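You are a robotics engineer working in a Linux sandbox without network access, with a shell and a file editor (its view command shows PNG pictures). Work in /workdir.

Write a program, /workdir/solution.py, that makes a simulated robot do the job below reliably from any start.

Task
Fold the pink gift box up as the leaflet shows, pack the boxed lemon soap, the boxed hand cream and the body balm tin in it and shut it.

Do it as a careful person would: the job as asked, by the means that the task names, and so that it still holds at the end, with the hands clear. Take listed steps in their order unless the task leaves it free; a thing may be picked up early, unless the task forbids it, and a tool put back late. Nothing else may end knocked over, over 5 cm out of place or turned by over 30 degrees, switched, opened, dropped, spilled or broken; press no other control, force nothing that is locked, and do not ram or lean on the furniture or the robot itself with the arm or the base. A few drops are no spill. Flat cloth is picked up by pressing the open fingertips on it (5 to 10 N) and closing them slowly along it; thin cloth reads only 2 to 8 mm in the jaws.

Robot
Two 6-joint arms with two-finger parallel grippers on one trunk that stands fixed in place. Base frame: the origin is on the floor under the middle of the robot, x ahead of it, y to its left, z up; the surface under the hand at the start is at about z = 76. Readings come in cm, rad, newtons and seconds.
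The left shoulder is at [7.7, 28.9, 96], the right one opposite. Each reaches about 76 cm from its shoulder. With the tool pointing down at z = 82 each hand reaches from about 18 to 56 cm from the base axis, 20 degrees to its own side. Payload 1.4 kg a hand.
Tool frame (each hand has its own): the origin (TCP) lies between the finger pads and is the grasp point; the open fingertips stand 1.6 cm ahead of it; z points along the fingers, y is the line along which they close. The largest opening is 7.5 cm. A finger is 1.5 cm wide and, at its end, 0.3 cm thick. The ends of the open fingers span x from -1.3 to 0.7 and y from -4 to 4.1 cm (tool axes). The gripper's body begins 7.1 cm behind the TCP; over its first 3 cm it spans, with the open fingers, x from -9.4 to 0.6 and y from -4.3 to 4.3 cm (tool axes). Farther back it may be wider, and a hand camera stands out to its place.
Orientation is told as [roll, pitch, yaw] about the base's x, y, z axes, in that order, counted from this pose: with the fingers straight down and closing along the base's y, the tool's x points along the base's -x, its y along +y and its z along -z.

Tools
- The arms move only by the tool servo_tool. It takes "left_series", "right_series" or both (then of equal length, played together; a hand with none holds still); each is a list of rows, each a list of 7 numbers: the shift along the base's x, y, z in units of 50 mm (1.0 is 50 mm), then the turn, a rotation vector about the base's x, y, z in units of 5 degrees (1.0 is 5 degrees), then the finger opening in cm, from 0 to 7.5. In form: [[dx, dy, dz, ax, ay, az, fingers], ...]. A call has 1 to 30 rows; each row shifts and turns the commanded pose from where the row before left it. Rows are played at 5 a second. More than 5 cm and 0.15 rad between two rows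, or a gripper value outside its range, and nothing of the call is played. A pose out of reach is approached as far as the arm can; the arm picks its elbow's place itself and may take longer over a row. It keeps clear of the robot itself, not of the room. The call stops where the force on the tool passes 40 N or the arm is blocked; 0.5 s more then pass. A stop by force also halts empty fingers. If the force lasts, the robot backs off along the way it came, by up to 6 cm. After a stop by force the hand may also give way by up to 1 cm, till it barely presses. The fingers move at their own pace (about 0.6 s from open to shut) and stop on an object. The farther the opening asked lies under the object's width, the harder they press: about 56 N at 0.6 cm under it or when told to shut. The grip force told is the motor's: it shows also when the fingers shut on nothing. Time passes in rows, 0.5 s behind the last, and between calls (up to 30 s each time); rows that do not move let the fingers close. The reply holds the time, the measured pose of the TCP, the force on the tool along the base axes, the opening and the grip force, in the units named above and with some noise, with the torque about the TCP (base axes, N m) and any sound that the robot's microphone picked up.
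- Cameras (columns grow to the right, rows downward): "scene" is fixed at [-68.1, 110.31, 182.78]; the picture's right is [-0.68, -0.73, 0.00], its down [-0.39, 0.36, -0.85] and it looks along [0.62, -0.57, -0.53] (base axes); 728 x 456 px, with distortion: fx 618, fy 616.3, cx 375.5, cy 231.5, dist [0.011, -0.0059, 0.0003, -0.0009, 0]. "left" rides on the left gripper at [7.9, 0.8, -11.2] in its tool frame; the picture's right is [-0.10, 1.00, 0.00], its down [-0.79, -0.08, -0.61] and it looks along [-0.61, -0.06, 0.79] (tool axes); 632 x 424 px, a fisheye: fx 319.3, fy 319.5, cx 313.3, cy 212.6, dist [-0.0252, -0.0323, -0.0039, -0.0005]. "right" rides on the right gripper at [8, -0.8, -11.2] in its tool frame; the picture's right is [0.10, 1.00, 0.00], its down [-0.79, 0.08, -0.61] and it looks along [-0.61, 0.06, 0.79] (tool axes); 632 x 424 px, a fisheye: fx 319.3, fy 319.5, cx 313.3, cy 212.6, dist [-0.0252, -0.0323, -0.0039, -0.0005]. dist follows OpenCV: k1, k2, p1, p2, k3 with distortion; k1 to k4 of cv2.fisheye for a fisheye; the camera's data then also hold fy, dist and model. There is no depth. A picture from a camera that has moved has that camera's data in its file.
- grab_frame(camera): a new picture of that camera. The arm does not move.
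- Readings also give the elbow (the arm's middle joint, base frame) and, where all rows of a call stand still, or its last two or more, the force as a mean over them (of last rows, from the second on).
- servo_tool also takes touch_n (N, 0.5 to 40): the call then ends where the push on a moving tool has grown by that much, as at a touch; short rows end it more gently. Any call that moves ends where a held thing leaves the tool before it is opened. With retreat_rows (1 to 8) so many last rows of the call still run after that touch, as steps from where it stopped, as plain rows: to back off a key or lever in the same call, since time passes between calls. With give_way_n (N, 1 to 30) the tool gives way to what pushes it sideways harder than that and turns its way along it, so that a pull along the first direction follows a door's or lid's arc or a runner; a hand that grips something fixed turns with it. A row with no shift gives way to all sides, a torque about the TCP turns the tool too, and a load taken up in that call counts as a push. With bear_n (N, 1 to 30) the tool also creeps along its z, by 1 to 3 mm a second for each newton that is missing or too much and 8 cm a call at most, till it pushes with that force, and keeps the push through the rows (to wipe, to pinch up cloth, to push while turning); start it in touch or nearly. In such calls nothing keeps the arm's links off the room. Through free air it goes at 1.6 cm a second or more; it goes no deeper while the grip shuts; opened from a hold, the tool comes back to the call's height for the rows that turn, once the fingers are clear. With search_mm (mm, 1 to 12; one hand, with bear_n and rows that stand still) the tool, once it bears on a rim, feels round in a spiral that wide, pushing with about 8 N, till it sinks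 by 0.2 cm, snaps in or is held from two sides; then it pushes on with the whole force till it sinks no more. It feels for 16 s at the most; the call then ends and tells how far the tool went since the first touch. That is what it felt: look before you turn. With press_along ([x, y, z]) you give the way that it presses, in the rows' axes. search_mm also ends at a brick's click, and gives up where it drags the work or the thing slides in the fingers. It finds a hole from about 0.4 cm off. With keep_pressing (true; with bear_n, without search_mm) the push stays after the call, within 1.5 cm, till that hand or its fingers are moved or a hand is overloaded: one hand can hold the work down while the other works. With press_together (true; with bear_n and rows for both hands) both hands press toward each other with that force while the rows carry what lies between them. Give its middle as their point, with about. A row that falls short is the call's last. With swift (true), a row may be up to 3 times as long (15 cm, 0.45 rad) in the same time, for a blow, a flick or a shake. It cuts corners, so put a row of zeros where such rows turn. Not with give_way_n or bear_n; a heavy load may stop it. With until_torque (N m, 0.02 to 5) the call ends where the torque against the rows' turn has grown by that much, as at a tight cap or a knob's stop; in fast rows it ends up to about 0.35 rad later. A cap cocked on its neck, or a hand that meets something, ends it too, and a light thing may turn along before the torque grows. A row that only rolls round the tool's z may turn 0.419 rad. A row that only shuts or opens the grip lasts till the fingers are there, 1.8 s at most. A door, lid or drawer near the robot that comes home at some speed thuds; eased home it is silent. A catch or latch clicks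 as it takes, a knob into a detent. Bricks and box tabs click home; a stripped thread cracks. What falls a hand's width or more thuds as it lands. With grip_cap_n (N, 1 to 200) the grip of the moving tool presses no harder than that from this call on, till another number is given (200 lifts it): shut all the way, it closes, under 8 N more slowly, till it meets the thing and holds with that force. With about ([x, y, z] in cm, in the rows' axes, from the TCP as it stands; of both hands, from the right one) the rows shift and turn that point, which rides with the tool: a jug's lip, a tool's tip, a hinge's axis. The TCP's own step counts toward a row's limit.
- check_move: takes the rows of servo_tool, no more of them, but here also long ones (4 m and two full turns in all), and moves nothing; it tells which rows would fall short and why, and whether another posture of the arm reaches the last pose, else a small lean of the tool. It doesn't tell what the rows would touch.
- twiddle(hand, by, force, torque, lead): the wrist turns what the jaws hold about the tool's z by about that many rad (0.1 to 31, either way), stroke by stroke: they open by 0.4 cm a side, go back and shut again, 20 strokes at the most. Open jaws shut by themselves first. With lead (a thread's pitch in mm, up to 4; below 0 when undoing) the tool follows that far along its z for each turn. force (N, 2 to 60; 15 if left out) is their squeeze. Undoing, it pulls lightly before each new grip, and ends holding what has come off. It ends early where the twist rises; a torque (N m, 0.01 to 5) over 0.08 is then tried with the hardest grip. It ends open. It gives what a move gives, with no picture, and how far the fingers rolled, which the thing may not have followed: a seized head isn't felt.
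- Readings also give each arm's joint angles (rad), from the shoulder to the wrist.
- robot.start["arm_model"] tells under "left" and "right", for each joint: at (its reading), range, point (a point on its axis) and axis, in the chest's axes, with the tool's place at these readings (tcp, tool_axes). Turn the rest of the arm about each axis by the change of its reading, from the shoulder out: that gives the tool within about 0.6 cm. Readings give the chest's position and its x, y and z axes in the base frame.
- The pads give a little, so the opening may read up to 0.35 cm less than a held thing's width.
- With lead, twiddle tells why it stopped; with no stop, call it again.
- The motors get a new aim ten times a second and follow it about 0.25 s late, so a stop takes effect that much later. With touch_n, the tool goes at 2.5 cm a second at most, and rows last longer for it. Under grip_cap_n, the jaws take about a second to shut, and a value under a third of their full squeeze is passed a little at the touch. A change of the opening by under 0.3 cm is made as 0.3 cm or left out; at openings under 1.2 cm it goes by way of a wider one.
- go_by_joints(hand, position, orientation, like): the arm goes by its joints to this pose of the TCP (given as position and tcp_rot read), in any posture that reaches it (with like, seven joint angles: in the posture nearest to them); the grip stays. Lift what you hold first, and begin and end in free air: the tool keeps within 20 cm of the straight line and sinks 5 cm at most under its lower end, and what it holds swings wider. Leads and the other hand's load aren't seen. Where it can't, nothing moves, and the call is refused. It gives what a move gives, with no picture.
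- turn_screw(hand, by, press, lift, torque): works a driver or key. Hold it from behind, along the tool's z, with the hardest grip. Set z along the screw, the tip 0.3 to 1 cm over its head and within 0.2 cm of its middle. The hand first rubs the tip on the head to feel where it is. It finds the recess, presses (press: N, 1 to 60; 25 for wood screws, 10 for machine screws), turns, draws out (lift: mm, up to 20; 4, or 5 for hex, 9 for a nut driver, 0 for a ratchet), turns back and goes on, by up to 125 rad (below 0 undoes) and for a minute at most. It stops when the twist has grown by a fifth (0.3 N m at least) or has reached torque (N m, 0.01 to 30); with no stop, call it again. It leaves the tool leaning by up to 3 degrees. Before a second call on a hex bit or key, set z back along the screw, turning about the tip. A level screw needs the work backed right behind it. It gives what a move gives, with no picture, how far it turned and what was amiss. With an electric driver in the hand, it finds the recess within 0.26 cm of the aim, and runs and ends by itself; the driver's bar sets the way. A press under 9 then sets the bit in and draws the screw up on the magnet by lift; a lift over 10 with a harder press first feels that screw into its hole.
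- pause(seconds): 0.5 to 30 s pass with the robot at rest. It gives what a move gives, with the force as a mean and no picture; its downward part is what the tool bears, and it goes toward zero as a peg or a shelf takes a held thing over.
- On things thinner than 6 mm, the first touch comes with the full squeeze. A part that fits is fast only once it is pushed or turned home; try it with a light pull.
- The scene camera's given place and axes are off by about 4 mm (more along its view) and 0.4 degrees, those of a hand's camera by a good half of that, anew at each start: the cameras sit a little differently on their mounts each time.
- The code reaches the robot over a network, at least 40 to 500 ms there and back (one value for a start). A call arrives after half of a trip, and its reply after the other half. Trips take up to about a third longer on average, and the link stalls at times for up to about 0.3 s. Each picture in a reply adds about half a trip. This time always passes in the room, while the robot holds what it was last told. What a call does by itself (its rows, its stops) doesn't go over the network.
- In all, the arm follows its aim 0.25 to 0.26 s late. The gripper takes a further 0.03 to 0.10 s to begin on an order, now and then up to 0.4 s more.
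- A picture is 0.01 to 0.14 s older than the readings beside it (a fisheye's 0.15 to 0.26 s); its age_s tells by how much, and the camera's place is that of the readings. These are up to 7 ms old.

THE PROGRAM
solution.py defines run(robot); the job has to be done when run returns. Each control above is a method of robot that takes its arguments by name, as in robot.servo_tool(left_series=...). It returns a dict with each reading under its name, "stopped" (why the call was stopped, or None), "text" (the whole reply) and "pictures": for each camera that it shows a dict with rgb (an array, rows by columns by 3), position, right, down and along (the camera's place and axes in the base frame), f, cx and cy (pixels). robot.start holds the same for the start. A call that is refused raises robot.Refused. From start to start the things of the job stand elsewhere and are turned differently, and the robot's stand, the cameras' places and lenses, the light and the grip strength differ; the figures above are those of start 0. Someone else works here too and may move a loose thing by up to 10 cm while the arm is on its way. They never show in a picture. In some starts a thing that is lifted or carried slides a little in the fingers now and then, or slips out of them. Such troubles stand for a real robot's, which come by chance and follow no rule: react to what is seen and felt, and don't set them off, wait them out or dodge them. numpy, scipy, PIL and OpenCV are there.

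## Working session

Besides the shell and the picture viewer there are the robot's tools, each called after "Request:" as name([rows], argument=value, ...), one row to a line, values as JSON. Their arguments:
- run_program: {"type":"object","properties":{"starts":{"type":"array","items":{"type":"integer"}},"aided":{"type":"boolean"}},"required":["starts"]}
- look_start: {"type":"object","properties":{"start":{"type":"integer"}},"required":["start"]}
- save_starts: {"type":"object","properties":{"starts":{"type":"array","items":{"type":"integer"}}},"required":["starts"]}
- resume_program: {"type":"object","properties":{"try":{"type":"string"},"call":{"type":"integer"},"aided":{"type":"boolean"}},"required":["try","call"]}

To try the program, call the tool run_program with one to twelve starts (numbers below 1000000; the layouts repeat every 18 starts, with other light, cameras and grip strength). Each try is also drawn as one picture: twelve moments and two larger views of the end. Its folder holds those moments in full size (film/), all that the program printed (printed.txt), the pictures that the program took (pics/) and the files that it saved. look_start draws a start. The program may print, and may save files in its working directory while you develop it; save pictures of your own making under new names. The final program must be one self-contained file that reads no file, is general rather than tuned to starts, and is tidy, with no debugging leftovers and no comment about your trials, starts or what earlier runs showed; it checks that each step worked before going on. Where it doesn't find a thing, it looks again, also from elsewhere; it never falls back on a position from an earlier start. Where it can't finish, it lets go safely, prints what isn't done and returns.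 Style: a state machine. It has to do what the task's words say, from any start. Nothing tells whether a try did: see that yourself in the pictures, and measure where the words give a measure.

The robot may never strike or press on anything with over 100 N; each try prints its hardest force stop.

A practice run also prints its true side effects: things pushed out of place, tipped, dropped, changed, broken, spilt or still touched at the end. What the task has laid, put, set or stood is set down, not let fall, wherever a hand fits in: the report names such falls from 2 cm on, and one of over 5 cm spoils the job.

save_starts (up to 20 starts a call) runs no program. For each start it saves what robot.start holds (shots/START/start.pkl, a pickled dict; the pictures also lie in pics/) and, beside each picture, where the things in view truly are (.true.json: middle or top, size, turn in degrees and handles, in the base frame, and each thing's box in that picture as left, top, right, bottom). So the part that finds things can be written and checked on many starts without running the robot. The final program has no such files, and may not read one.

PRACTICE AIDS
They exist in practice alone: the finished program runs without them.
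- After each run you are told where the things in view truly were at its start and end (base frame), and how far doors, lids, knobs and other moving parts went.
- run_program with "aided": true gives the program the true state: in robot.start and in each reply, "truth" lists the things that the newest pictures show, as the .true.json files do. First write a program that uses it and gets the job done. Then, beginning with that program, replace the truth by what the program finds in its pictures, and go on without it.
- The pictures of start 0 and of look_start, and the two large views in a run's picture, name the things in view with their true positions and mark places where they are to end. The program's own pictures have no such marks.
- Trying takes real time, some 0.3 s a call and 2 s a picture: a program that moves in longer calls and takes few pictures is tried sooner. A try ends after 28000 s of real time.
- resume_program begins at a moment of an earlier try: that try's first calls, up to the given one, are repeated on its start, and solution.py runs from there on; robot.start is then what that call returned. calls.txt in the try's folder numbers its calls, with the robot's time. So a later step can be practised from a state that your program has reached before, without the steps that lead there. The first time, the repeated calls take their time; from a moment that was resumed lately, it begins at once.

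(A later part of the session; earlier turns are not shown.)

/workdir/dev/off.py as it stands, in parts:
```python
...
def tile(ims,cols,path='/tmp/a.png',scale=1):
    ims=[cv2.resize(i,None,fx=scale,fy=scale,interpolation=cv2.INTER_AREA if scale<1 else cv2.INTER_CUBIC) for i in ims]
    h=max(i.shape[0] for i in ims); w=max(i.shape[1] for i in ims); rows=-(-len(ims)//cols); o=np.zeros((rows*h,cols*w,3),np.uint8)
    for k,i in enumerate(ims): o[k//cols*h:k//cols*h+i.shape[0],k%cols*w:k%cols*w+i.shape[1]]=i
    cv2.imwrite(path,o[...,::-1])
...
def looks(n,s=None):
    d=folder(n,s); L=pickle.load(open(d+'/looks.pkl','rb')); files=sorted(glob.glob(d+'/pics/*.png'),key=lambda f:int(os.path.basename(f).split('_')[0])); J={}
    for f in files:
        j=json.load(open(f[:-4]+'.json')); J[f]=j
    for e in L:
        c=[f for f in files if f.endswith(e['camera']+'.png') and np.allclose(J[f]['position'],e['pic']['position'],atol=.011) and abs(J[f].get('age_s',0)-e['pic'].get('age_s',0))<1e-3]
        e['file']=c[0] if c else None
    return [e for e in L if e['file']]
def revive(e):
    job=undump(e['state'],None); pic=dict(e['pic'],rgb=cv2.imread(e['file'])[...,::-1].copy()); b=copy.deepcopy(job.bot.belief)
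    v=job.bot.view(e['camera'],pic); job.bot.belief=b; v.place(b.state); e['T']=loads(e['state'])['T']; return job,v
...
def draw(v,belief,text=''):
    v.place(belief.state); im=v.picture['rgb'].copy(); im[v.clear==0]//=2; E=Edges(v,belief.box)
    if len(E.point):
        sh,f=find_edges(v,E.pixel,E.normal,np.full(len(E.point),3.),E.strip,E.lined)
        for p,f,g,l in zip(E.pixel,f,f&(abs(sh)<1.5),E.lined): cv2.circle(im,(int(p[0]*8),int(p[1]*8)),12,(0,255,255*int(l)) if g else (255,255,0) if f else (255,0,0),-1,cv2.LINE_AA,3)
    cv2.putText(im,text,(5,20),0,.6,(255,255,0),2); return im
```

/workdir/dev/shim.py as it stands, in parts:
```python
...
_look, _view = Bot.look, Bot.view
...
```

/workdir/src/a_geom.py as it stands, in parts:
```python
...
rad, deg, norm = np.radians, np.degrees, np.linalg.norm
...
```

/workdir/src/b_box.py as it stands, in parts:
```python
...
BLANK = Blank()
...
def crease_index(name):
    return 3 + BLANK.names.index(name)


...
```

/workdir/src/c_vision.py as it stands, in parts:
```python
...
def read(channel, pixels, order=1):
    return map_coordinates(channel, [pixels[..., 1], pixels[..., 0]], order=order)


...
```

```bash
cd /workdir; cat src/c_vision.py src/c_world.py
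```

```text
# ---------------------------------------------------------------- pictures

def camera_pose(picture):
    a, _, b = np.linalg.svd(np.array([picture['right'], picture['down'], picture['along']]).T)
    return np.array(picture['position'], float), a @ b


def white_balance(picture):
    """Channel gains that make the light, colourless surfaces of a picture grey."""
    rgb = cv2.blur(picture['rgb'], (5, 5)).reshape(-1, 3) + 1.
    grey = rgb[(np.ptp(rgb, axis=1) < .2 * rgb.max(1)) & (rgb.min(1) > 70) & (rgb.max(1) < 245)]
    return 1 / np.median(grey / grey.mean(1, keepdims=True), axis=0) if len(grey) > 500 else np.ones(3)


def ramp(value, low, high):
    return np.clip((value - low) / (high - low), 0, 1)


class View:
    """A picture with its camera's pose, its colour channels and what the robot hides of it."""

    def __init__(self, camera, picture, gains, hiding, locate=None):
        self.camera, self.picture, self.hiding, self.locate = camera, picture, hiding, locate
        self.position, self.axes = camera_pose(picture)
        self.rgb = picture['rgb'].astype(np.float32) * gains.astype(np.float32)
        self.light = self.rgb.sum(2) + 15
        self.red = self.rgb[..., 0] - self.rgb[..., 1]
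        blue = cv2.GaussianBlur(self.rgb[..., 2] - self.rgb[..., 1], (0, 0), 1) / self.light
        self.pink = ramp(self.red / self.light, .035, .075) * ramp(blue, -.05, -.02)
        self.clear = np.zeros(self.light.shape, np.uint8)
        self.clear[3:-3, 3:-3] = 1

    def place(self, state):
        if self.locate:
            self.position, self.axes = self.locate(state[PART[self.camera]])

    def pose_slopes(self, state):
        """How the camera shifts and turns with each of its errors."""
        errors = state[PART[self.camera]]
        poses = [self.locate(errors + step) for step in 1e-4 * np.eye(len(errors))]
        return np.array([np.r_[p - self.position, rotvec(R @ self.axes.T)] for p, R in poses]).T / 1e-4

    def blank_out(self, tip, R, opening):
        """Leave out the fisheye's dark corners and the hand that carries it."""
        rows, columns = np.indices(self.clear.shape)
        self.clear[np.hypot(columns - self.picture['cx'], rows - self.picture['cy']) > .98 * self.picture['f']] = 0
        finger = ([(-.54, 0, 0), (.67, 0, 0), (.67, .27, 0), (-2.8, 0, -3), (.9, .66, -3)],
                  [(-2.8, 0, -3), (.9, 0, -3), (.9, .66, -3), (-9, 0, -6.5), (1, 2, -6.5), (1, 0, -8), (1, 2, -8)])
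        parts = [(np.array(p) + opening / 2 * V) * [1, s, 1] for p in finger for s in (-1, 1)]
        parts.append(np.array([(x, y, z) for x in (-9, .7) for y in (-4.8, 0, 4.8) for z in (-7.5, -14)]))
        mask = np.zeros_like(self.clear)
        for part in parts:
            cv2.fillConvexPoly(mask, cv2.convexHull(self.project(part @ R.T + tip).astype(np.int32)), 1)
        self.clear[cv2.dilate(mask, np.ones((11, 11), np.uint8)) > 0] = 0

    def project(self, points):
        return project(self.picture, (points - self.position) @ self.axes)

    def floor_point(self, pixel, height):
        """The point at this height that shows at a pixel."""
        x, y = (pixel - [self.picture['cx'], self.picture['cy']]) / self.picture['f']
        ray = self.axes @ vec(x, y, np.hypot(x, y) / np.tan(np.hypot(x, y) + 1e-9) if self.locate else 1)
        return self.position + ray * (height - self.position[2]) / min(ray[2], -.05)

    def slope(self, points, normals):
        """How fast each point's picture moves along its normal as the point moves along x, y, z."""
        at = self.project(points)
        return np.stack([((self.project(points + .01 * d) - at) * normals).sum(1) * 100 for d in np.eye(3)], 1)

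    def sees(self, points):
        """Whether points are in the picture, with no part of the robot before them."""
        rays = points - self.position
        seen = (read(self.clear, self.project(points), 0) > 0) & (unit(rays) @ self.axes[:, 2] > .4)
        near, far = (np.sort((PLATE - self.position)[:, None] / (rays + 1e-9), axis=0)[k] for k in (0, 1))
        seen &= np.maximum(near.max(1), 0) > np.minimum(far.min(1), 1)
        for ball in self.hiding:
            middle = ball[:3] - self.position
            along = np.clip(rays @ middle / (rays ** 2).sum(1), 0, 1)
            seen &= norm(along[:, None] * rays - middle, axis=1) > ball[3]
        return seen


def project(picture, points):
    """Pixels of points given in the camera's axes."""
    k, (x, y, z) = picture['dist'], np.moveaxis(points, -1, 0)
    if picture['model'] == 'fisheye':
        r = np.maximum(np.hypot(x, y), 1e-9)
        angle = np.arctan2(r, z)
        t = np.minimum(angle, 1.25) ** 2
        gain = angle * (1 + t * (k[0] + t * (k[1] + t * (k[2] + t * k[3])))) / r
        x, y = x * gain, y * gain
    else:
        x, y = x / np.maximum(z, 1e-3), y / np.maximum(z, 1e-3)
        t = np.minimum(x * x + y * y, 2)
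        gain = 1 + t * (k[0] + t * (k[1] + t * k[4]))
        x, y = (x * gain + 2 * k[2] * x * y + k[3] * (t + 2 * x * x),
                y * gain + 2 * k[3] * x * y + k[2] * (t + 2 * y * y))
    return np.stack([picture['cx'] + picture['f'] * x, picture['cy'] + picture['fy'] * y], -1)


def read(channel, pixels, order=1):
    return map_coordinates(channel, [pixels[..., 1], pixels[..., 0]], order=order)


def search(views, points, weights, around, spans):
    """The x, y and turn within these spans at which a thing's points (z from the table) are the pinkest."""
    reach = np.ceil(np.abs(points[:, :2]).max() * 1.42 + max(spans[:2]))
    across = np.arange(-reach, reach + 1)
    levels, level = np.unique(np.round(points[:, 2]), return_inverse=True)
    space = np.stack(np.meshgrid(across + around[0], across + around[1], levels + TABLE, indexing='ij'), -1)
    cells = space.reshape(-1, 3)
    votes = sum((2 * read(v.pink, v.project(cells)) - 1) * v.sees(cells) for v in views).reshape(space.shape[:3])
    shifts = np.array(list(itertools.product(*(range(-int(s), int(s) + 1) for s in spans[:2]))))
    found = []
    for angle in around[2] + np.arange(-spans[2], spans[2] + .01, rad(3)):
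        at = np.round((points @ rz(angle).T)[:, :2] + reach).astype(int) + shifts[:, None]
        scores = votes[at[..., 0], at[..., 1], level] @ weights
        found.append((scores.max() / np.abs(weights).sum(), *(around[:2] + shifts[scores.argmax()]), angle))
    score, *pose = max(found)
    return np.array(pose), score


def window_means(profiles, start, stop):
    """Means of each profile from start to stop (in samples, one pair a profile), about every sample."""
    sums = np.c_[np.zeros(len(profiles)), np.cumsum(profiles, 1)]
    at = np.arange(profiles.shape[1])[None]
    a, b = (np.clip(at + np.reshape(k, (-1, 1)), 0, profiles.shape[1]) + np.zeros((len(profiles), 1), int)
            for k in (start, np.add(stop, 1)))
    return (np.take_along_axis(sums, b, 1) - np.take_along_axis(sums, a, 1)) / np.maximum(b - a, 1)


def centroid_near(weights, offsets, best, reach):
    weights = np.maximum(weights, 0) * (np.abs(offsets - offsets[best][:, None]) <= reach)
    return (weights * offsets).sum(1) / (weights.sum(1) + 1e-9)


def find_edges(view, pixels, normals, ranges, strips, lined):
    """Shift along each normal to where the pink ends or, if lined, to the grey strip of a cut edge."""
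    offsets = np.arange(-np.ceil(ranges.max()) - 9, np.ceil(ranges.max()) + 9.1, .5)
    spots = pixels[:, None] + offsets[:, None] * normals[:, None]
    pink, red, light = read(view.pink, spots), read(view.red, spots), read(view.light, spots)
    half = np.clip(np.round(strips).astype(int), 1, 8)
    before, after = window_means(pink, -10, -2), window_means(pink, 2, 10)
    step = (before - after) * (window_means(light, 2 * half + 2, 2 * half + 8) > .6 * window_means(light, -10, -2))
    tint = red / (light + 1)
    flanks = np.minimum(window_means(tint, -half - 6, -half - 2), window_means(tint, half + 2, half + 6))
    groove = (flanks - window_means(tint, -half, half)) / np.maximum(flanks, .08) * (flanks > .065)
    score = np.where(lined[:, None], groove * 2.5, step)
    score *= (window_means(read(view.clear, spots, 0), -10, 10) > .99) & (np.abs(offsets) <= ranges[:, None])
    best = (np.minimum(score, 1.2) * (1 - .25 * (offsets / ranges[:, None]) ** 2)).argmax(1)
    rows = np.arange(len(best))
    shift = np.where(lined, centroid_near(flanks[rows, best][:, None] - tint, offsets, best, half[:, None] / 2 + 1),
                     centroid_near(-np.gradient(red, axis=1), offsets, best, 2.5))
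    return shift, score[rows, best] > .6


class Edges:
    """The rims of the card that a view should show: as an outline, or as a cut edge before more card."""

    def __init__(self, view, box):
        R, t = frames = box.frames()
        panel, cut = BLANK.rim_panel, BLANK.rim_cut
        point = np.einsum('nij,nj->ni', R[panel], BLANK.rim) + t[panel]
        out, face = np.einsum('nij,nj->ni', R[panel], BLANK.rim_out), R[panel, :, 2]
        along, ray, distance = np.cross(face, out), unit(point - view.position), norm(point - view.position, axis=1)
        across = np.cross(along, ray)
        fine = norm(across, axis=1) > .3
        across = unit(across) * np.where((across * out).sum(1) < 0, -1, 1)[:, None]
        pixel = distance / view.picture['f']
        strip = np.abs((face * across).sum(1)) * 2 * HALF_CARD / pixel * cut * ((out * ray).sum(1) < 0)
        hits = first_hits(frames, view.position, point)
        hits[np.arange(len(point)), panel] = np.inf
        bare = hits.min(1) > 1 - np.where(cut, .05, .35) / distance
        depth = [first_hits(frames, view.position, point + ((k + np.sign(k) * strip / 2) * pixel)[:, None] * across).min(1)
                 for k in (-5, 3, 7)]
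        card = np.isfinite(depth)
        lined = card[0] & card[1] & (strip > 1) & (depth[1] > 1 + .8 / distance)
        keep = fine & bare & (lined | card[0] & ~card[1] & ~card[2]) & view.sees(point)
        shift = np.where(cut[:, None], -np.sign((face * ray).sum(1))[:, None] * face, across)
        self.point = point = (point + HALF_CARD * shift * ~lined[:, None])[keep]
        self.strip, self.lined, self.carried = strip[keep], lined[keep], BLANK.carried[panel[keep]]
        self.pixel = view.project(point)
        tangent, outward = (view.project(point + .02 * way[keep]) - self.pixel for way in (along, across))
        self.normal = unit(tangent[:, ::-1] * [1, -1] + 1e-12)
        self.normal *= np.sign((self.normal * outward).sum(1))[:, None]
        pivots = np.einsum('pij,pj->pi', R, BLANK.crease) + t
        swing = np.cross(np.einsum('pij,pj->pi', R, BLANK.axis), point[:, None] - pivots)
        swing[:, 0] = np.cross(-box.axes[:, 0], point - box.world(FRONT_EDGE))
        self.motion = np.concatenate([np.broadcast_to([U, V], (len(point), 2, 3)), np.cross(UP, point - box.place)[:, None],
                                      swing * self.carried[..., None]], 1)

    def slopes(self, view, state):
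        """How far each edge moves in the picture with each number of the belief."""
        slope, J = view.slope(self.point, self.normal), np.zeros((len(self.point), len(state)))
        J[:, :BOX_SIZE] = np.einsum('nkj,nj->nk', self.motion, slope)
        J[:, PART[view.camera]] = np.c_[-slope, np.cross(slope, self.point - view.position)] @ view.pose_slopes(state)
        return J


EDGE_NOISE = 1.5


class Fit:
    """A belief brought up to date with the edges that one view shows."""

    def __init__(self, view, prior):
        self.belief = belief = copy.deepcopy(prior)
        self.found = self.expected = np.zeros(len(BLANK.names))
        stiffness = np.linalg.inv(prior.cov)
        for scale in (1, 1, .6, .35, .2, .1, 0, 0):
            view.place(belief.state)
            edges = Edges(view, belief.box)
            if len(edges.point) < 15:
                break
            J = edges.slopes(view, belief.state)
            ranges = np.clip(2 * np.sqrt(np.abs((J @ (scale ** 2 * prior.cov + belief.cov) * J).sum(1))), 3, 45)
            shift, found = find_edges(view, edges.pixel, edges.normal, ranges, edges.strip, edges.lined)
            step = np.zeros(len(stiffness))
            for width in (1, .5, .25, .15, .1):
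                weight = found / (1 + ((shift - J @ step) / np.maximum(width * ranges, .8)) ** 2) ** 2 / EDGE_NOISE ** 2
                information = (J.T * weight) @ J + stiffness
                step = np.linalg.solve(information, (J.T * weight) @ shift - stiffness @ (belief.state - prior.state))
            belief.state, belief.cov = belief.state + step, np.linalg.inv(information)
            good = found & (np.abs(shift - J @ step) < 1.5)
            self.found, self.expected = good @ edges.carried, edges.carried.sum(0)
        self.surprise = (belief.state - prior.state) @ stiffness @ (belief.state - prior.state)
        self.share = self.found[0] / max(self.expected[0], 1)
        self.score = self.found[0] - .7 * (self.expected[0] - self.found[0]) - self.surprise / 2
        self.sound = self.found[0] >= 20 and self.share > .55 and self.surprise < 60

    def shows(self, name):
        """Whether the edges of one panel were found."""
        i = BLANK.names.index(name)
        return self.sound and self.found[i] >= max(5, .45 * self.expected[i])


def fit_seat(pictures, seat):
    """The error of a hand camera's seat and its covariance, from the edges of the open fingers."""
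    points, tangents, outs = [], [], []
    for mirror in (vec(1, 1, 1), vec(1, -1, 1)):
        for a, b, out, spots in (((.667, 4.02, -.13), (.854, 4.41, -3.16), V, np.linspace(.1, 1, 10)),
                                 ((-.544, 3.75, -.13), (-2.78, 3.75, -3.16), -U, np.linspace(.08, 1, 10)),
                                 ((.667, 3.75, -.13), (.667, 4.02, -.13), UP, (.35, .5, .65)),
                                 ((.667, 3.75, -.13), (-.544, 3.75, -.13), UP, (.3, .5, .7))):
            a, b = mirror * a, mirror * b
            points += [a + t * (b - a) for t in spots]
            tangents, outs = tangents + [unit(b - a)] * len(spots), outs + [mirror * out] * len(spots)
    points, error, spread = np.array(points), np.zeros(6), ARM_SPREAD[SEAT]
    greys = [picture['rgb'].astype(np.float32).mean(2) for picture in pictures]

    def pixels(error, shift=ZERO):
        return project(pictures[0], (points + shift - seat[0] - error[:3]) @ turn(error[3:]) @ seat[1])

    for reach in (20, 14, 9, 6, 4, 4):
        at, offsets = pixels(error), np.arange(-reach, reach + .01, .25)
        normal = unit((pixels(error, .05 * np.array(tangents)) - at)[:, ::-1] * [1, -1])
        normal *= np.sign(((pixels(error, .05 * np.array(outs)) - at) * normal).sum(1))[:, None]
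        profile = np.mean([read(grey, at[:, None] + offsets[:, None] * normal[:, None]) for grey in greys], 0)
        rise = np.maximum(profile[:, 4:] - profile[:, :-4], 0) ** 2
        seen = at + centroid_near(rise, offsets[2:-2], rise.argmax(1), 1.5)[:, None] * normal
        fit = least_squares(lambda e: np.r_[((pixels(e) - seen) * normal).sum(1) / .3, e / spread], error,
                            loss='soft_l1', x_scale=spread)
        error = fit.x
    return error, np.linalg.inv(fit.jac.T @ fit.jac)


# ---------------------------------------------------------------- the leaflet and the goods

DRAWINGS = ((-14.8, 5.5, 3.2), (-2.3, 5.2, 3.6), (12.8, 4.6, 3.4), (-14.8, 14.5, 2), (-4.7, 14.3, 2), (6, 14, 2.2),
            (15.8, 14, 2.3), (-14.8, 23.2, 1.8), (-5, 23.2, 1.8), (5.3, 23.2, 1.8), (15.3, 23.6, 2))


def on_easel(spots):
    """Points of the leaflet (across, up its slope) from the middle of its easel."""
    return np.c_[.48 * spots[:, 1] - 9.65, -spots[:, 0], .88 * spots[:, 1]]


def find_leaflet(views):
    """Balls that cover the leaflet and the foot of its easel, found by its pink drawings; None if it is not seen."""
    spots = grid(np.arange(-20, 20.1, 1), np.arange(1, 28, 1.14))
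    outside = np.min([norm(spots - (a, b), axis=1) - r for a, b, r in DRAWINGS], axis=0)
    weights = (outside < 0) / (outside < 0).sum() - (outside > 2) / (outside > 2).sum()
    pose, score = search(views, on_easel(spots), weights, vec(44, 50, 0), (18, 22, rad(30)))
    if score < .4:
        return None
    points = np.vstack([on_easel(grid(np.linspace(-21, 21, 22), np.linspace(0, 30, 16))),
                        grid(np.linspace(-9.6, 9.6, 11), [-21], [0])])
    return balls(points @ rz(pose[2]).T + vec(*pose[:2], TABLE), .8)


class Good(NamedTuple):
    """A thing to pack: its size, the hues and least saturation of its coloured part, and where that part begins."""
    name: str
    size: tuple
    hues: tuple
    saturation: float
    coloured_from: float = 0.

    @property
    def round(self):
        return self.size[0] == self.size[1]

    def outline(self, pose, lowest=0.):
        """Points along its upper and lower rim for a pose (x, y, z of its foot, turn)."""
        rim = np.array([polar(U, V, a) for a in range(0, 360, 15)]) if self.round else grid((-1, 0, 1), (-1, 0, 1), [0])
        points = np.vstack([rim * self.size / 2 + z * UP for z in (lowest, self.size[2])])
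        return points @ rz(pose[3]).T + pose[:3]

    def balls(self, pose):
        across = (np.linspace(-s / 2 + 1, s / 2 - 1, int(s / 1.2)) for s in self.size[:2])
        points = grid(*across, [self.size[2] - 1])
        points = points[norm(points[:, :2], axis=1) < (1.8 if self.round else 9)]
        return balls(points @ rz(pose[3]).T + pose[:3], 1.1)


CREAM = Good('hand cream', (11.5, 3, 2.6), (85, 170), .17)
SOAP = Good('lemon soap', (7.5, 4.8, 2.6), (37, 62), .45)
TIN = Good('body balm tin', (5.2, 5.2, 2.4), (195, 235), .28, 1.4)
GOODS = (CREAM, TIN, SOAP)
COMPASS = np.array([polar(U, V, a)[:2] for a in range(0, 360, 10)])


class Patch(NamedTuple):
    """A patch of colour in a view: how far it reaches in each direction in which its end is seen."""
    view: View
    middle: np.ndarray
    directions: np.ndarray
    reach: np.ndarray


def patches(view, good):
    hue, saturation, value = np.moveaxis(cv2.cvtColor(cv2.GaussianBlur(view.rgb, (0, 0), .7), cv2.COLOR_RGB2HSV), 2, 0)
    mask = (hue > good.hues[0]) & (hue < good.hues[1]) & (saturation > good.saturation) & (value > 22)
    mask = cv2.morphologyEx(mask.astype(np.uint8), cv2.MORPH_OPEN, np.ones((2, 2), np.uint8), anchor=(0, 0))
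    count, labels = cv2.connectedComponents(cv2.morphologyEx(mask, cv2.MORPH_CLOSE, np.ones((7, 7), np.uint8)))
    found = []
    for label in range(1, count):
        pixels = np.argwhere(labels == label)[:, ::-1]
        if len(pixels) >= 50:
            along = pixels @ COMPASS.T
            seen = read(view.clear, pixels[along.argmax(0)] + 2 * COMPASS, 0) > 0
            found.append(Patch(view, pixels.mean(0), COMPASS[seen], along.max(0)[seen] + .5))
    return [patch for patch in found if len(patch.reach) >= 16]


def fit_good(good, seen, start, height):
    """The pose at which a good fills these patches, and its misfit (cm); its foot is at about some height."""
    def misfit(pose):
        points = good.outline(pose, good.coloured_from)
        return np.concatenate([((p.view.project(points) @ p.directions.T).max(0) - p.reach)
                               * norm(start - p.view.position) / p.view.picture['f'] for p in seen])

    limits = vec(-np.inf, -np.inf, height - .8, -np.inf), vec(np.inf, np.inf, height + .5, np.inf)
    fits = [least_squares(lambda pose: np.r_[misfit(pose), 2 * (pose[2] - height)], vec(*start[:2], height, rad(a)),
                          bounds=limits, loss='soft_l1', f_scale=.3, max_nfev=20)
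            for a in ((0,) if good.round else (0, 60, 120))]
    pose = min(fits, key=lambda fit: fit.cost).x
    return pose, np.sqrt(np.mean(misfit(pose) ** 2))


def find_good(good, views, around, radius, height):
    """The pose of a good that lies within a radius of some place, or None if the views do not show it."""
    def spot(patch):
        return patch.view.floor_point(patch.middle, height + .8 * good.size[2])

    seen = [patch for view in views for patch in patches(view, good) if norm(spot(patch)[:2] - around[:2]) < radius]
    fits = [(*fit_good(good, [patch], spot(patch), height), patch) for patch in seen]
    fits = [(pose, misfit, patch) for pose, misfit, patch in fits if misfit < .35]
    if not fits:
        return None
    best = min(fits, key=lambda fit: fit[1] + .01 * norm(fit[0][:2] - around[:2]) + .005 * norm(fit[0][:3] - fit[2].view.position))[0]
    same = [patch for pose, _, patch in fits if norm(pose[:2] - best[:2]) < 3 and patch.view.locate]
    return fit_good(good, same, best[:3], height)[0] if len(same) > 1 else best
```

```bash
cd /workdir/dev; cat shim.py build.sh verb.py e38.py mockall.sh off.py why.py; ls; nproc
```

```text
# ================================================================ DEV SHIM
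import pickle, base64, sys, time
np.set_printoptions(precision=2, suppress=True, linewidth=200)
NM = lambda n: {'lid flap': 'flap'}.get(n, n).replace('right', 'near').replace('left', 'far').replace('lid wing', 'wing')
AB = lambda n: ''.join({'near': 'N', 'far': 'F'}.get(w, w[0]) for w in n.split())
class Tap:
    def __init__(s, r, n=0, T=None):
        s._r = r; s.n = n; s.start = r.start; s.T = T or {}; s.Refused = r.Refused; s.log = []; s.t = 0; s.note(r.start); s.fresh = set()
    def note(s, r):
        s.t = r.get('time', s.t); s.fresh = set()
        for t in r.get('truth') or []:
            k = NM(t['name'][14:]) if t['name'].startswith('pink') else t['name']; s.T[k] = t; s.fresh.add(k)
        f = [norm(r.get(h + '_contact_force', [0])) for h in HANDS]
        if max(f) > 32: print('  FORCE', s.n, np.round(f))
        for l in r.get('text', '').split('\n'):
            if any(k in l for k in ('heard', 'out of reach', 'leant', 'stopped in', 'left the', 'slip')) and s.n: print('  TEXT', s.n, l[:150])
    def __getattr__(s, k):
        def call(**kw):
            s.n += 1; r = getattr(s._r, k)(**kw)
            if k != 'check_move': s.note(r)
            return r
        return call
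def true_pose(tap):
    t = tap.T.get('')
    if t is None: return None
    p = np.r_[t['centre'][:2], wrap(rad(t['yaw'] - 180))]
    p[:2] -= (rz(p[2]) @ tilted(t['tilt'], ZERO))[:2]
    return p
def angles(tap):
    return ' '.join(f"{AB(n)}{tap.T[n]['now']:.0f}" + '?' * (n not in tap.fresh) for n in BLANK.names[1:] if n in tap.T and abs(tap.T[n]['now']) >= 1)
def errors(bot):
    tap = bot.robot; p = true_pose(tap)
    if p is None: return str((bot.belief.state[:3] * [1, 1, 57.3]).round(1)) + ' ' + ' '.join(f'{AB(n)}{bot.box[n]:.0f}' for n in BLANK.names[1:] if abs(bot.box[n]) > 2)
    return 'e' + str(((bot.belief.state[:3] - p) * [1, 1, 57.3]).round(1)) + '?' * ('' not in tap.fresh) + ' ' + ' '.join(f"{AB(n)}{bot.box[n]:.0f}/{tap.T[n]['now']:.0f}" for n in BLANK.names[1:] if n in tap.fresh and abs(bot.box[n] - tap.T[n]['now']) > 3)
def tell(arm, tag, pad=ZERO):
    bot = arm.bot; at, R = arm.pose(pad); p = true_pose(bot.robot)
    print(' ', tag, arm.name[0], at.round(1), 'F', (bot.box.axes.T @ arm.force).round().astype(int), 'g%.1f' % arm.width, angles(bot.robot), '' if p is None else (p * [1, 1, 57.3]).round(1))
def plain(o):
    if isinstance(o, Belief): return ('B', o.__dict__)
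    return o
class Pick(pickle.Pickler):
    def persistent_id(s, o): return ('S', o.name) if isinstance(o, State) else ('G', GOODS.index(o)) if isinstance(o, Good) else None
class Unpick(pickle.Unpickler):
    def persistent_load(s, p): return State[p[1]] if p[0] == 'S' else GOODS[p[1]]
import io
def dumps(o): b = io.BytesIO(); Pick(b).dump(o); return b.getvalue()
def loads(b): return Unpick(io.BytesIO(b)).load()
def dump(job):
    bot = job.bot; skip = ('robot', 'bot', 'belief', 'left', 'right', 'arms', 'states')
    f = lambda o: {k: v for k, v in o.__dict__.items() if k not in skip}
    return dumps(dict(job=f(job), bot=f(bot), belief=f(bot.belief), arms=[f(a) for a in bot.arms], n=bot.robot.n, T=bot.robot.T, t=bot.robot.t))
def undump(data, robot):
    d = loads(data); job = Job.__new__(Job); bot = job.bot = Bot.__new__(Bot); bot.belief = Belief()
    bot.left, bot.right = bot.arms = Arm.__new__(Arm), Arm.__new__(Arm); bot.robot = robot and Tap(robot, d['n'], d['T'])
    for o, v in zip((job, bot, bot.belief, *bot.arms), (d['job'], d['bot'], d['belief'], *d['arms'])): o.__dict__.update(v)
    for a in bot.arms: a.bot = bot
    bot.__dict__.setdefault('doubted', None)
    return job
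JOB = [None]
def mark(name):
    tap = JOB[0].bot.robot; open(f'm{tap.n}.pkl', 'wb').write(dump(JOB[0])); p = true_pose(tap)
    print(f'## {name} @{tap.n} t{tap.t:.0f}', angles(tap), '' if p is None else (p * [1, 1, 57.3]).round(1))
_look, _view = Bot.look, Bot.view
def view(self, camera, picture=None):
    v = _view(self, camera, picture); v.call = 0 if picture else self.robot.n; return v
def look(self, view, *guesses, **kw):
    before = dump(JOB[0]); fit = _look(self, view, *guesses, **kw)
    self.robot.log.append(dict(call=view.call, camera=view.camera, state=before, guesses=guesses, fresh=self.robot.fresh, pic={k: v for k, v in view.picture.items() if k != 'rgb'}))
    print(f'  look@{view.call} {view.camera[0]} {fit.found[0]:.0f}/{fit.expected[0]:.0f} s{fit.surprise:.0f}' + ' BAD' * (not fit.sound), errors(self)); return fit
Bot.look, Bot.view = look, view
_shows = Fit.shows
def shows(self, name):
    i = BLANK.names.index(name); T = JOB[0].bot.robot.T; r = _shows(self, name)
    print(f"  ? {AB(name)} {self.found[i]:.0f}/{self.expected[i]:.0f} sd{self.belief.spread(name):.1f} {self.belief.box[name]:.0f}/{T[name]['now'] if name in T else np.nan:.0f}" + ' UNSEEN' * (not r)); return r
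Fit.shows = shows
BLOB = None
MOCK = False
STOP = None
class Halt(BaseException): pass
def traced(f):
    @functools.wraps(f)
    def g(first, *a, **k):
        bot = getattr(first, 'bot', first)
        if isinstance(bot, Rehearsal): return f(first, *a, **k)
        print(f'> {f.__name__}', *[x.name if hasattr(x, 'name') else np.round(x * [1, 1, 57.3] if f.__name__ in ('carry_box', 'hold_tray') else x, 1) if isinstance(x, np.ndarray) else x for x in a if not isinstance(x, Grasp)], f'@{bot.robot.n} t{bot.robot.t:.0f}')
        r = f(first, *a, **k); p = true_pose(bot.robot); print('  =', angles(bot.robot), '' if p is None else (p * [1, 1, 57.3]).round(1)); return r
    return g
for _n in 'drag_blank carry_box loosen_side lift_side crease_side turn_ear loosen_front prefold_front roll_front click_front level_wall_top hold_tray raise_lid fold_wing fold_flap shut_lid pack_good draw_nearer'.split():
    if _n in globals(): globals()[_n] = traced(globals()[_n])
def staged(name):
    f = getattr(Job, name)
    def g(self):
        if self.state.name == STOP: mark(STOP); raise Halt
        if getattr(self, 'marked', None) != self.state: self.marked = self.state; mark(self.state.name)
        else: open(f'm{self.bot.robot.n}.pkl', 'wb').write(dump(self))
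        return f(self)
    setattr(Job, name, g)
for _n in 'survey raise_sides turn_ears fold_front raise_back turn_wings turn_flap pack shut recover'.split(): staged(_n)
_note = Job.note_good
def note_good(self, good, pose):
    t = [v for k, v in self.bot.robot.T.items() if good.name in k]
    print('  good', good.name, None if pose is None else (pose * [1, 1, 1, 57.3]).round(1), *([t[0]['centre'], t[0]['yaw'], t[0]['tilt']] if t else [])); return _note(self, good, pose)
Job.note_good = note_good
_leaf = find_leaflet
def find_leaflet(views):
    r = _leaf(views); print('  leaflet', None if r is None else (r[-11, :2].round(1), r[0, :2].round(1))); return r
def run(robot):
    if BLOB:
        key = lambda d: abs(loads(d).get('t', 0) - robot.start.get('time', 0))
        job = undump(min(map(base64.b64decode, BLOB), key=key), robot)
    else: job = Job(Tap(robot))
    JOB[0] = job; t0 = time.time(); so = sys.stdout
    if not MOCK: sys.stdout = open('log.txt', 'w', buffering=1)
    try: (globals().get('main') or Job.run)(job)
    except Halt: pass
    except Exception:
        if MOCK: raise
        import traceback; traceback.print_exc(file=sys.stdout); print(traceback.format_exc()[-300:], file=so)
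    finally:
        pickle.dump(job.bot.robot.log, open('looks.pkl', 'wb')); open('end.pkl', 'wb').write(dump(job)); print('END', job.state.name, 'calls', job.bot.robot.n, 'sim %.0f real %.0f' % (job.bot.robot.t, time.time() - t0), angles(job.bot.robot)); sys.stdout = so
#!/bin/bash
# build.sh [STOP=STATE] [RUN_startN:CALL ...] [files.py ...] : solution = src + shim + files
cd /workdir/dev; B=""; S=""; F=""
for a in "$@"; do case $a in STOP=*) S="STOP = '${a#STOP=}'";; *:*) B="$B b'$(base64 -w0 ../runs/${a%:*}/m${a#*:}.pkl)',";; *) F="$F $a";; esac; done
cat ../src/*.py shim.py $F > ../solution.py; echo "$S" >> ../solution.py; [ -n "$B" ] && echo "BLOB = [$B]" >> ../solution.py; python3 -m py_compile ../solution.py && echo built
_play = Bot.play
def play(self, ways, **o):
    try: _play(self, ways, **o)
    finally:
        for arm in ways:
            at, R = arm.pose(); p = true_pose(self.robot); T = self.robot.T
            tip = forward(arm.name, arm.order + arm.error(arm.joints, NO_GIVE), arm.errors[SHIFT])[0]
            print(f'  {self.robot.n}', arm.name[0], at.round(1), 'lead', (self.box.local(tip) - at).round(1), 'z', R[:2, 2].round(2), 'F', (self.box.axes.T @ arm.force).round().astype(int), 'g%.1f' % arm.width,
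                  ' '.join(f"{AB(n)}{T[n]['now']:.0f}" + '?' * (n not in self.robot.fresh) for n in WATCH), (p * [1, 1, 57.3]).round(1))
Bot.play = play
def main(job):
    global WATCH
    bot = job.bot
    if job.state is State.FRONT_WALL:
        WATCH = [*FRONT_PANELS[1:], 'far front ear']; loosen_front(bot)
    elif job.state is State.EARS:
        WATCH = []; hold_down(bot.right, 0, -11, 20)
    else:
        WATCH = ['near side']; loosen_side(bot, NEAR)
#!/bin/bash
cd /workdir/dev; echo ${@:-$(seq 0 17)} | tr ' ' '\n' | xargs -P 2 -n 1 python3 mock2.py
"""offline replay of logged looks"""
import glob,os,json
exec(''.join(open(f).read() for f in sorted(glob.glob('/workdir/src/*.py'))+['/workdir/dev/shim.py']))
Bot.look,Bot.view=_look,_view
Job.note_good=_note; find_leaflet=_leaf
def tile(ims,cols,path='/tmp/a.png',scale=1):
    ims=[cv2.resize(i,None,fx=scale,fy=scale,interpolation=cv2.INTER_AREA if scale<1 else cv2.INTER_CUBIC) for i in ims]
    h=max(i.shape[0] for i in ims); w=max(i.shape[1] for i in ims); rows=-(-len(ims)//cols); o=np.zeros((rows*h,cols*w,3),np.uint8)
    for k,i in enumerate(ims): o[k//cols*h:k//cols*h+i.shape[0],k%cols*w:k%cols*w+i.shape[1]]=i
    cv2.imwrite(path,o[...,::-1])
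def folder(n,s=None): return sorted(glob.glob(f'/workdir/runs/{n:03d}_start{"*" if s is None else s}'))[0]
def looks(n,s=None):
    d=folder(n,s); L=pickle.load(open(d+'/looks.pkl','rb')); files=sorted(glob.glob(d+'/pics/*.png'),key=lambda f:int(os.path.basename(f).split('_')[0])); J={}
    for f in files:
        j=json.load(open(f[:-4]+'.json')); J[f]=j
    for e in L:
        c=[f for f in files if f.endswith(e['camera']+'.png') and np.allclose(J[f]['position'],e['pic']['position'],atol=.011) and abs(J[f].get('age_s',0)-e['pic'].get('age_s',0))<1e-3]
        e['file']=c[0] if c else None
    return [e for e in L if e['file']]
def revive(e):
    job=undump(e['state'],None); pic=dict(e['pic'],rgb=cv2.imread(e['file'])[...,::-1].copy()); b=copy.deepcopy(job.bot.belief)
    v=job.bot.view(e['camera'],pic); job.bot.belief=b; v.place(b.state); e['T']=loads(e['state'])['T']; return job,v
def truth_box(T,default=None,fresh=None):
    st=np.zeros(BOX_SIZE) if default is None else default.state.copy()
    for n,t in T.items():
        if 'now' in t and n in BLANK.names: st[crease_index(n)]=rad(t['now'])
    st[:3]=*T['']['centre'][:2],wrap(rad(T['']['yaw']-180)); x0=st[:3].copy()
    P=[(BLANK.names.index(n or 'base'),t['centre']) for n,t in T.items() if n in ('','front wall','wall top','back wall','lid','near side','far side') and (fresh is None or n in fresh or n=='')]
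    def f(x):
        st[:3]=x; st[3]=rad(T['']['tilt']); R,t=Box(st).frames()
        return np.concatenate([(R[i]@np.r_[(lambda o:(o.min(0)+o.max(0))/2)(BLANK.panels[BLANK.names[i]][3]),0]+t[i]-c)[:2] for i,c in P]+[[(x[2]-x0[2])*3]])
    f(least_squares(f,x0).x); return Box(st)
def draw(v,belief,text=''):
    v.place(belief.state); im=v.picture['rgb'].copy(); im[v.clear==0]//=2; E=Edges(v,belief.box)
    if len(E.point):
        sh,f=find_edges(v,E.pixel,E.normal,np.full(len(E.point),3.),E.strip,E.lined)
        for p,f,g,l in zip(E.pixel,f,f&(abs(sh)<1.5),E.lined): cv2.circle(im,(int(p[0]*8),int(p[1]*8)),12,(0,255,255*int(l)) if g else (255,255,0) if f else (255,0,0),-1,cv2.LINE_AA,3)
    cv2.putText(im,text,(5,20),0,.6,(255,255,0),2); return im
"""why.py PKL routine-expr : map where a routine fails"""
exec(open('/workdir/dev/off.py').read())
import traceback,sys
def why(bot,routine,pose,slack=.4):
    try: routine(Rehearsal(bot,pose,slack))
    except Setback as e:
        tb=[t for t in traceback.extract_tb(e.__traceback__) if t.name not in ('g','why','<lambda>','<listcomp>','move','way','play','fly','hover','follow','fly_to','order_for')]
        return str(e).replace("a place is out of the ","").replace("the ","").replace(" arm","").replace(" has no","").replace(" is at end of a","")[:11]+':'+tb[-1].name[:6]+str(tb[-1].lineno)
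    return 'ok'
def load(p): return undump(open(p,'rb').read(),None)
blob.py
blob_.py
build.sh
e36.py
e37.py
e38.py
fing.py
geo.py
kin.py
kq.py
leaf.py
leaflets.json
lg
mk.sh
mock.py
mock2.py
mock_extra.py
mockall.sh
off.py
old
plan.py
pr.sh
shim.py
src_old
src_v1
sub.py
top.py
util.py
verb.py
why.py
2
```

```bash
cd /workdir; for d in runs/066_* runs/060_*; do echo $d; grep -v "look@" $d/log.txt | awk '/^> (loosen_side|lift_side)/{op=$2" "$3; getline; while($1!="=" && $1!="Setback:" && $1!=">"){getline}; print "   ",op,"->",$1,$2,$3,$4}' | tr '\n' ';' | sed 's/    //g'; echo; done
```

```text
runs/066_start19
loosen_side 1 -> = Fs8 [29.7 -6.7;loosen_side 1 -> = Fs13 [29.4 -6.7;lift_side 1 -> = Fs53 [29.3 -6.7;loosen_side -1 -> Setback: an arm fell;loosen_side -1 -> Setback: stopped in row;loosen_side -1 -> = Fs84 Ffe-5 Fbe-5?;lift_side -1 -> = Fs84 Ffe-5 Fbe-5;loosen_side -1 -> = Fs84 Ffe-5 Fbe-5?;loosen_side -1 -> = Fs84 Ffe-6 Fbe-6?;lift_side -1 -> = Fs84 Ffe-6 Fbe-6;
runs/066_start20
loosen_side 1 -> = Fs11 [33.2 -6.;loosen_side 1 -> = Fs15 [32.9 -6.;lift_side 1 -> = Fs56 [32.8 -6.1;loosen_side -1 -> = Fs84 Ffe-8 Fbe-8?;loosen_side -1 -> = Fs84 Ffe-8 Fbe-8?;lift_side -1 -> = Fs84 Ffe-8 Fbe-8;
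runs/066_start21
loosen_side 1 -> = Fs9 [32.7 -5.3;loosen_side 1 -> = Fs12 [32.3 -5.5;lift_side 1 -> = Fs53 [32.2 -5.6;loosen_side -1 -> = Fs85 Ffe-12 Fbe-12?;loosen_side -1 -> = Fs85 Ffe-12 Fbe-12?;lift_side -1 -> Setback: stopped in row;loosen_side -1 -> = Fs85 Ffe-12 Fbe-12?;lift_side -1 -> = Fs85 Ffe-12 Fbe-12;
runs/066_start27
loosen_side 1 -> = Fs10 [29.2 -5.4;loosen_side 1 -> = Fs13 [28.9 -5.3;lift_side 1 -> = Fs60 [28.9 -5.4;loosen_side -1 -> Setback: an arm fell;loosen_side -1 -> = Fs83 Ffe-6 Fbe-6?;loosen_side -1 -> = Fs83 Ffe-6 Fbe-6?;lift_side -1 -> = Fs84 Ffe-6 Fbe-6;lift_side -1 -> = Fs84 Ffe-5 Fbe-6;
runs/066_start29
loosen_side 1 -> = Fs6 [31.3 -8.9;lift_side 1 -> = Fs58 [31.1 -9.1;loosen_side -1 -> = Fs85 Ffe-10 Fbe-10?;loosen_side -1 -> Setback: stopped in row;lift_side -1 -> = Fs85 Ffe-10 Fbe-10;
runs/066_start30
loosen_side 1 -> = Fs8 [ 34.4;loosen_side 1 -> = Fs12 [ 34.3;lift_side 1 -> = Fs59 [ 34.2;loosen_side -1 -> Setback: stopped in row;loosen_side -1 -> Setback: stopped in row;loosen_side -1 -> = Fs85 Ffe-10 Fbe-10?;lift_side -1 -> = Fs85 Ffe-10 Fbe-10;
runs/060_start0
loosen_side -1 -> = Ns6 [ 39.5;loosen_side -1 -> = Ns10 [ 39.4;lift_side -1 -> = Ns46 [ 40.1;loosen_side 1 -> = Fs6 Ns86 Nfe-13?;loosen_side 1 -> = Fs12 Ns86 Nfe-13;lift_side 1 -> = Fs61 Ns86 Nfe-13;
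runs/060_start1
loosen_side 1 -> = Fs12 [ 28.7;lift_side 1 -> = Fs66 [ 28.6;
runs/060_start16
loosen_side 1 -> = Fs4 [32.9 -8.9;loosen_side 1 -> = Fs5 [32. -9.1;lift_side 1 -> = Fs58 [31.6 -9.6;loosen_side -1 -> = Fs84 Ffe-8 Fbe-8?;loosen_side -1 -> = Fs84 Ffe-8 Fbe-8?;lift_side -1 -> = Fs84 Ffe-8 Fbe-8;lift_side -1 -> = Fs84 Ffe-8 Fbe-8;loosen_side -1 -> = Fs84 Ffe-8 Fbe-8?;lift_side -1 -> = Fs84 Ffe-7 Fbe-8;loosen_side -1 -> Setback: stopped in row;lift_side -1 -> = Fs84 Ffe-7 Fbe-8;
runs/060_start5
loosen_side 1 -> = Fs8 [36.2 -5.2;loosen_side 1 -> = Fs13 [35.7 -5.3;lift_side 1 -> = Fs65 [35.5 -5.4;loosen_side -1 -> = Fs89 Ffe-39 Fbe-39?;loosen_side -1 -> = Fs89 Ffe-39 Fbe-39?;lift_side -1 -> = Fs89 Ffe-39 Fbe-39;lift_side -1 -> = Fs89 Ffe-39 Fbe-39;loosen_side -1 -> Setback: stopped in row;loosen_side -1 -> = Fs89 Ffe-39 Fbe-39?;lift_side -1 -> = Fs89 Ffe-39 Fbe-39;
runs/060_start9
```

```bash
cd /workdir; for d in runs/066_*; do echo -n "$d: "; grep -B1 "^  ? " $d/log.txt | grep -v "^--" | awk '/look@/{c=$1} /^  \? /{printf "%s %s %s %s%s; ", substr(c,6), $2, $3, $5, ($6=="UNSEEN"?"!":"")}'; echo; done
```

```text
runs/066_start19: 68 Fs 44/45 50/53; 79 Fs 65/65 84/84; 185 Ns 43/43 2/4; 331 Ns 27/39 58/60; 342 Ns 43/48 90/92; 393 Nfe 8/9 87/87; 407 Ffe 12/12 77/78; 418 Ffe 9/17 91/79; 452 Ffe 9/17 91/80; 517 Fbe 14/15 85/86; 565 iw 48/50 48/49; 598 fw 23/26 52/52; 
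runs/066_start20: 91 Fs 43/43 56/56; 102 Fs 64/64 85/84; 166 Ns 28/40 55/55; 177 Ns 14/24 83/84; 206 Nfe 8/9 88/87; 219 Ffe 0/12 55/87!; 226 Ffe 9/15 87/87; 243 Nbe 9/9 87/87; 255 Fbe 9/17 86/87; 303 iw 31/31 51/55; 335 fw 28/41 89/90; 369 bw 11/23 39/-2; 387 Nw 1/4 55/89!; 394 Nw 0/0 55/89!; 397 Nw 18/23 89/89; 418 Fw 8/8 90/91; 435 f 26/27 55/57; 527 l 50/52 93/93; 
runs/066_start21: 75 Fs 43/43 52/53; 86 Fs 68/68 86/86; 177 Ns 35/40 55/55; 188 Ns 17/26 82/83; 218 Nfe 5/9 89/87; 232 Ffe 0/12 55/87!; 239 Ffe 12/15 87/87; 256 Nbe 9/9 87/87; 269 Fbe 9/17 86/87; 315 iw 48/48 51/56; 348 fw 37/41 89/90; 386 bw 13/24 40/-2; 405 Nw 6/8 96/89; 417 Fw 4/5 94/91!; 426 Fw 30/32 90/91; 450 f 25/27 55/56; 544 l 77/132 55/57; 
runs/066_start27: 78 Fs 43/43 58/60; 89 Fs 64/64 84/84; 237 Ns 41/41 10/9; 254 Ns 24/40 63/62; 265 Ns 37/43 81/82; 295 Nfe 9/9 87/86; 308 Ffe 3/17 87/86!; 315 Ffe 9/15 87/86; 332 Nbe 9/9 87/86; 345 Fbe 7/17 87/87!; 352 Fbe 11/15 87/87; 606 iw 14/14 52/53; 
runs/066_start29: 58 Fs 42/43 55/58; 69 Fs 66/66 85/85; 154 Ns 27/40 61/61; 165 Ns 22/27 86/86; 214 Nfe 3/9 88/87!; 221 Nfe 10/12 88/87; 242 Ffe 0/12 55/87!; 249 Ffe 8/15 87/87; 267 Nbe 9/9 87/86; 280 Fbe 7/17 86/86!; 287 Fbe 14/15 86/86; 336 iw 37/38 51/54; 371 fw 51/52 50/52; 465 fw 22/23 90/90; 498 bw 14/24 42/-2; 518 Nw 1/12 58/89!; 525 Nw 0/0 58/89!; 528 Nw 19/23 91/89; 551 Fw 0/8 55/91!; 559 Fw 31/32 90/91; 585 f 26/26 55/55; 697 l 86/87 88/92; 
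runs/066_start30: 65 Fs 43/43 59/59; 76 Fs 66/66 85/85; 205 Ns 32/40 61/60; 216 Ns 15/25 81/84; 245 Nfe 0/9 55/88!; 252 Nfe 10/12 90/88; 272 Ffe 15/15 83/83; 283 Ffe 15/15 83/83; 294 Ffe 15/15 83/83; 311 Nbe 9/9 88/87; 324 Fbe 9/17 87/88; 384 iw 50/52 50/54; 438 fw 28/39 89/90; 473 bw 12/23 39/-2; 
```

```bash
cd /workdir/dev; export OMP_NUM_THREADS=1; cat > /tmp/v.py <<'E'
exec(open('/workdir/dev/off.py').read())
ims=[]
for s,c in ((20,219),(30,245),(20,255),(19,418),(20,387),(29,551)):
    e=[e for e in looks(66,s) if e['call']==c][0]
    job,v=revive(e); fit=_look(job.bot,v,*e['guesses']); b=copy.deepcopy(fit.belief)
    for n in BLANK.names[1:]:
        if n in e['T'] and n in e['fresh']: b.state[crease_index(n)]=rad(e['T'][n]['now'])
    ims.append(draw(v,b,f'{s}@{c}'))
tile(ims,3,scale=.85)
E
python3 /tmp/v.py
```

```text
(no output)
```

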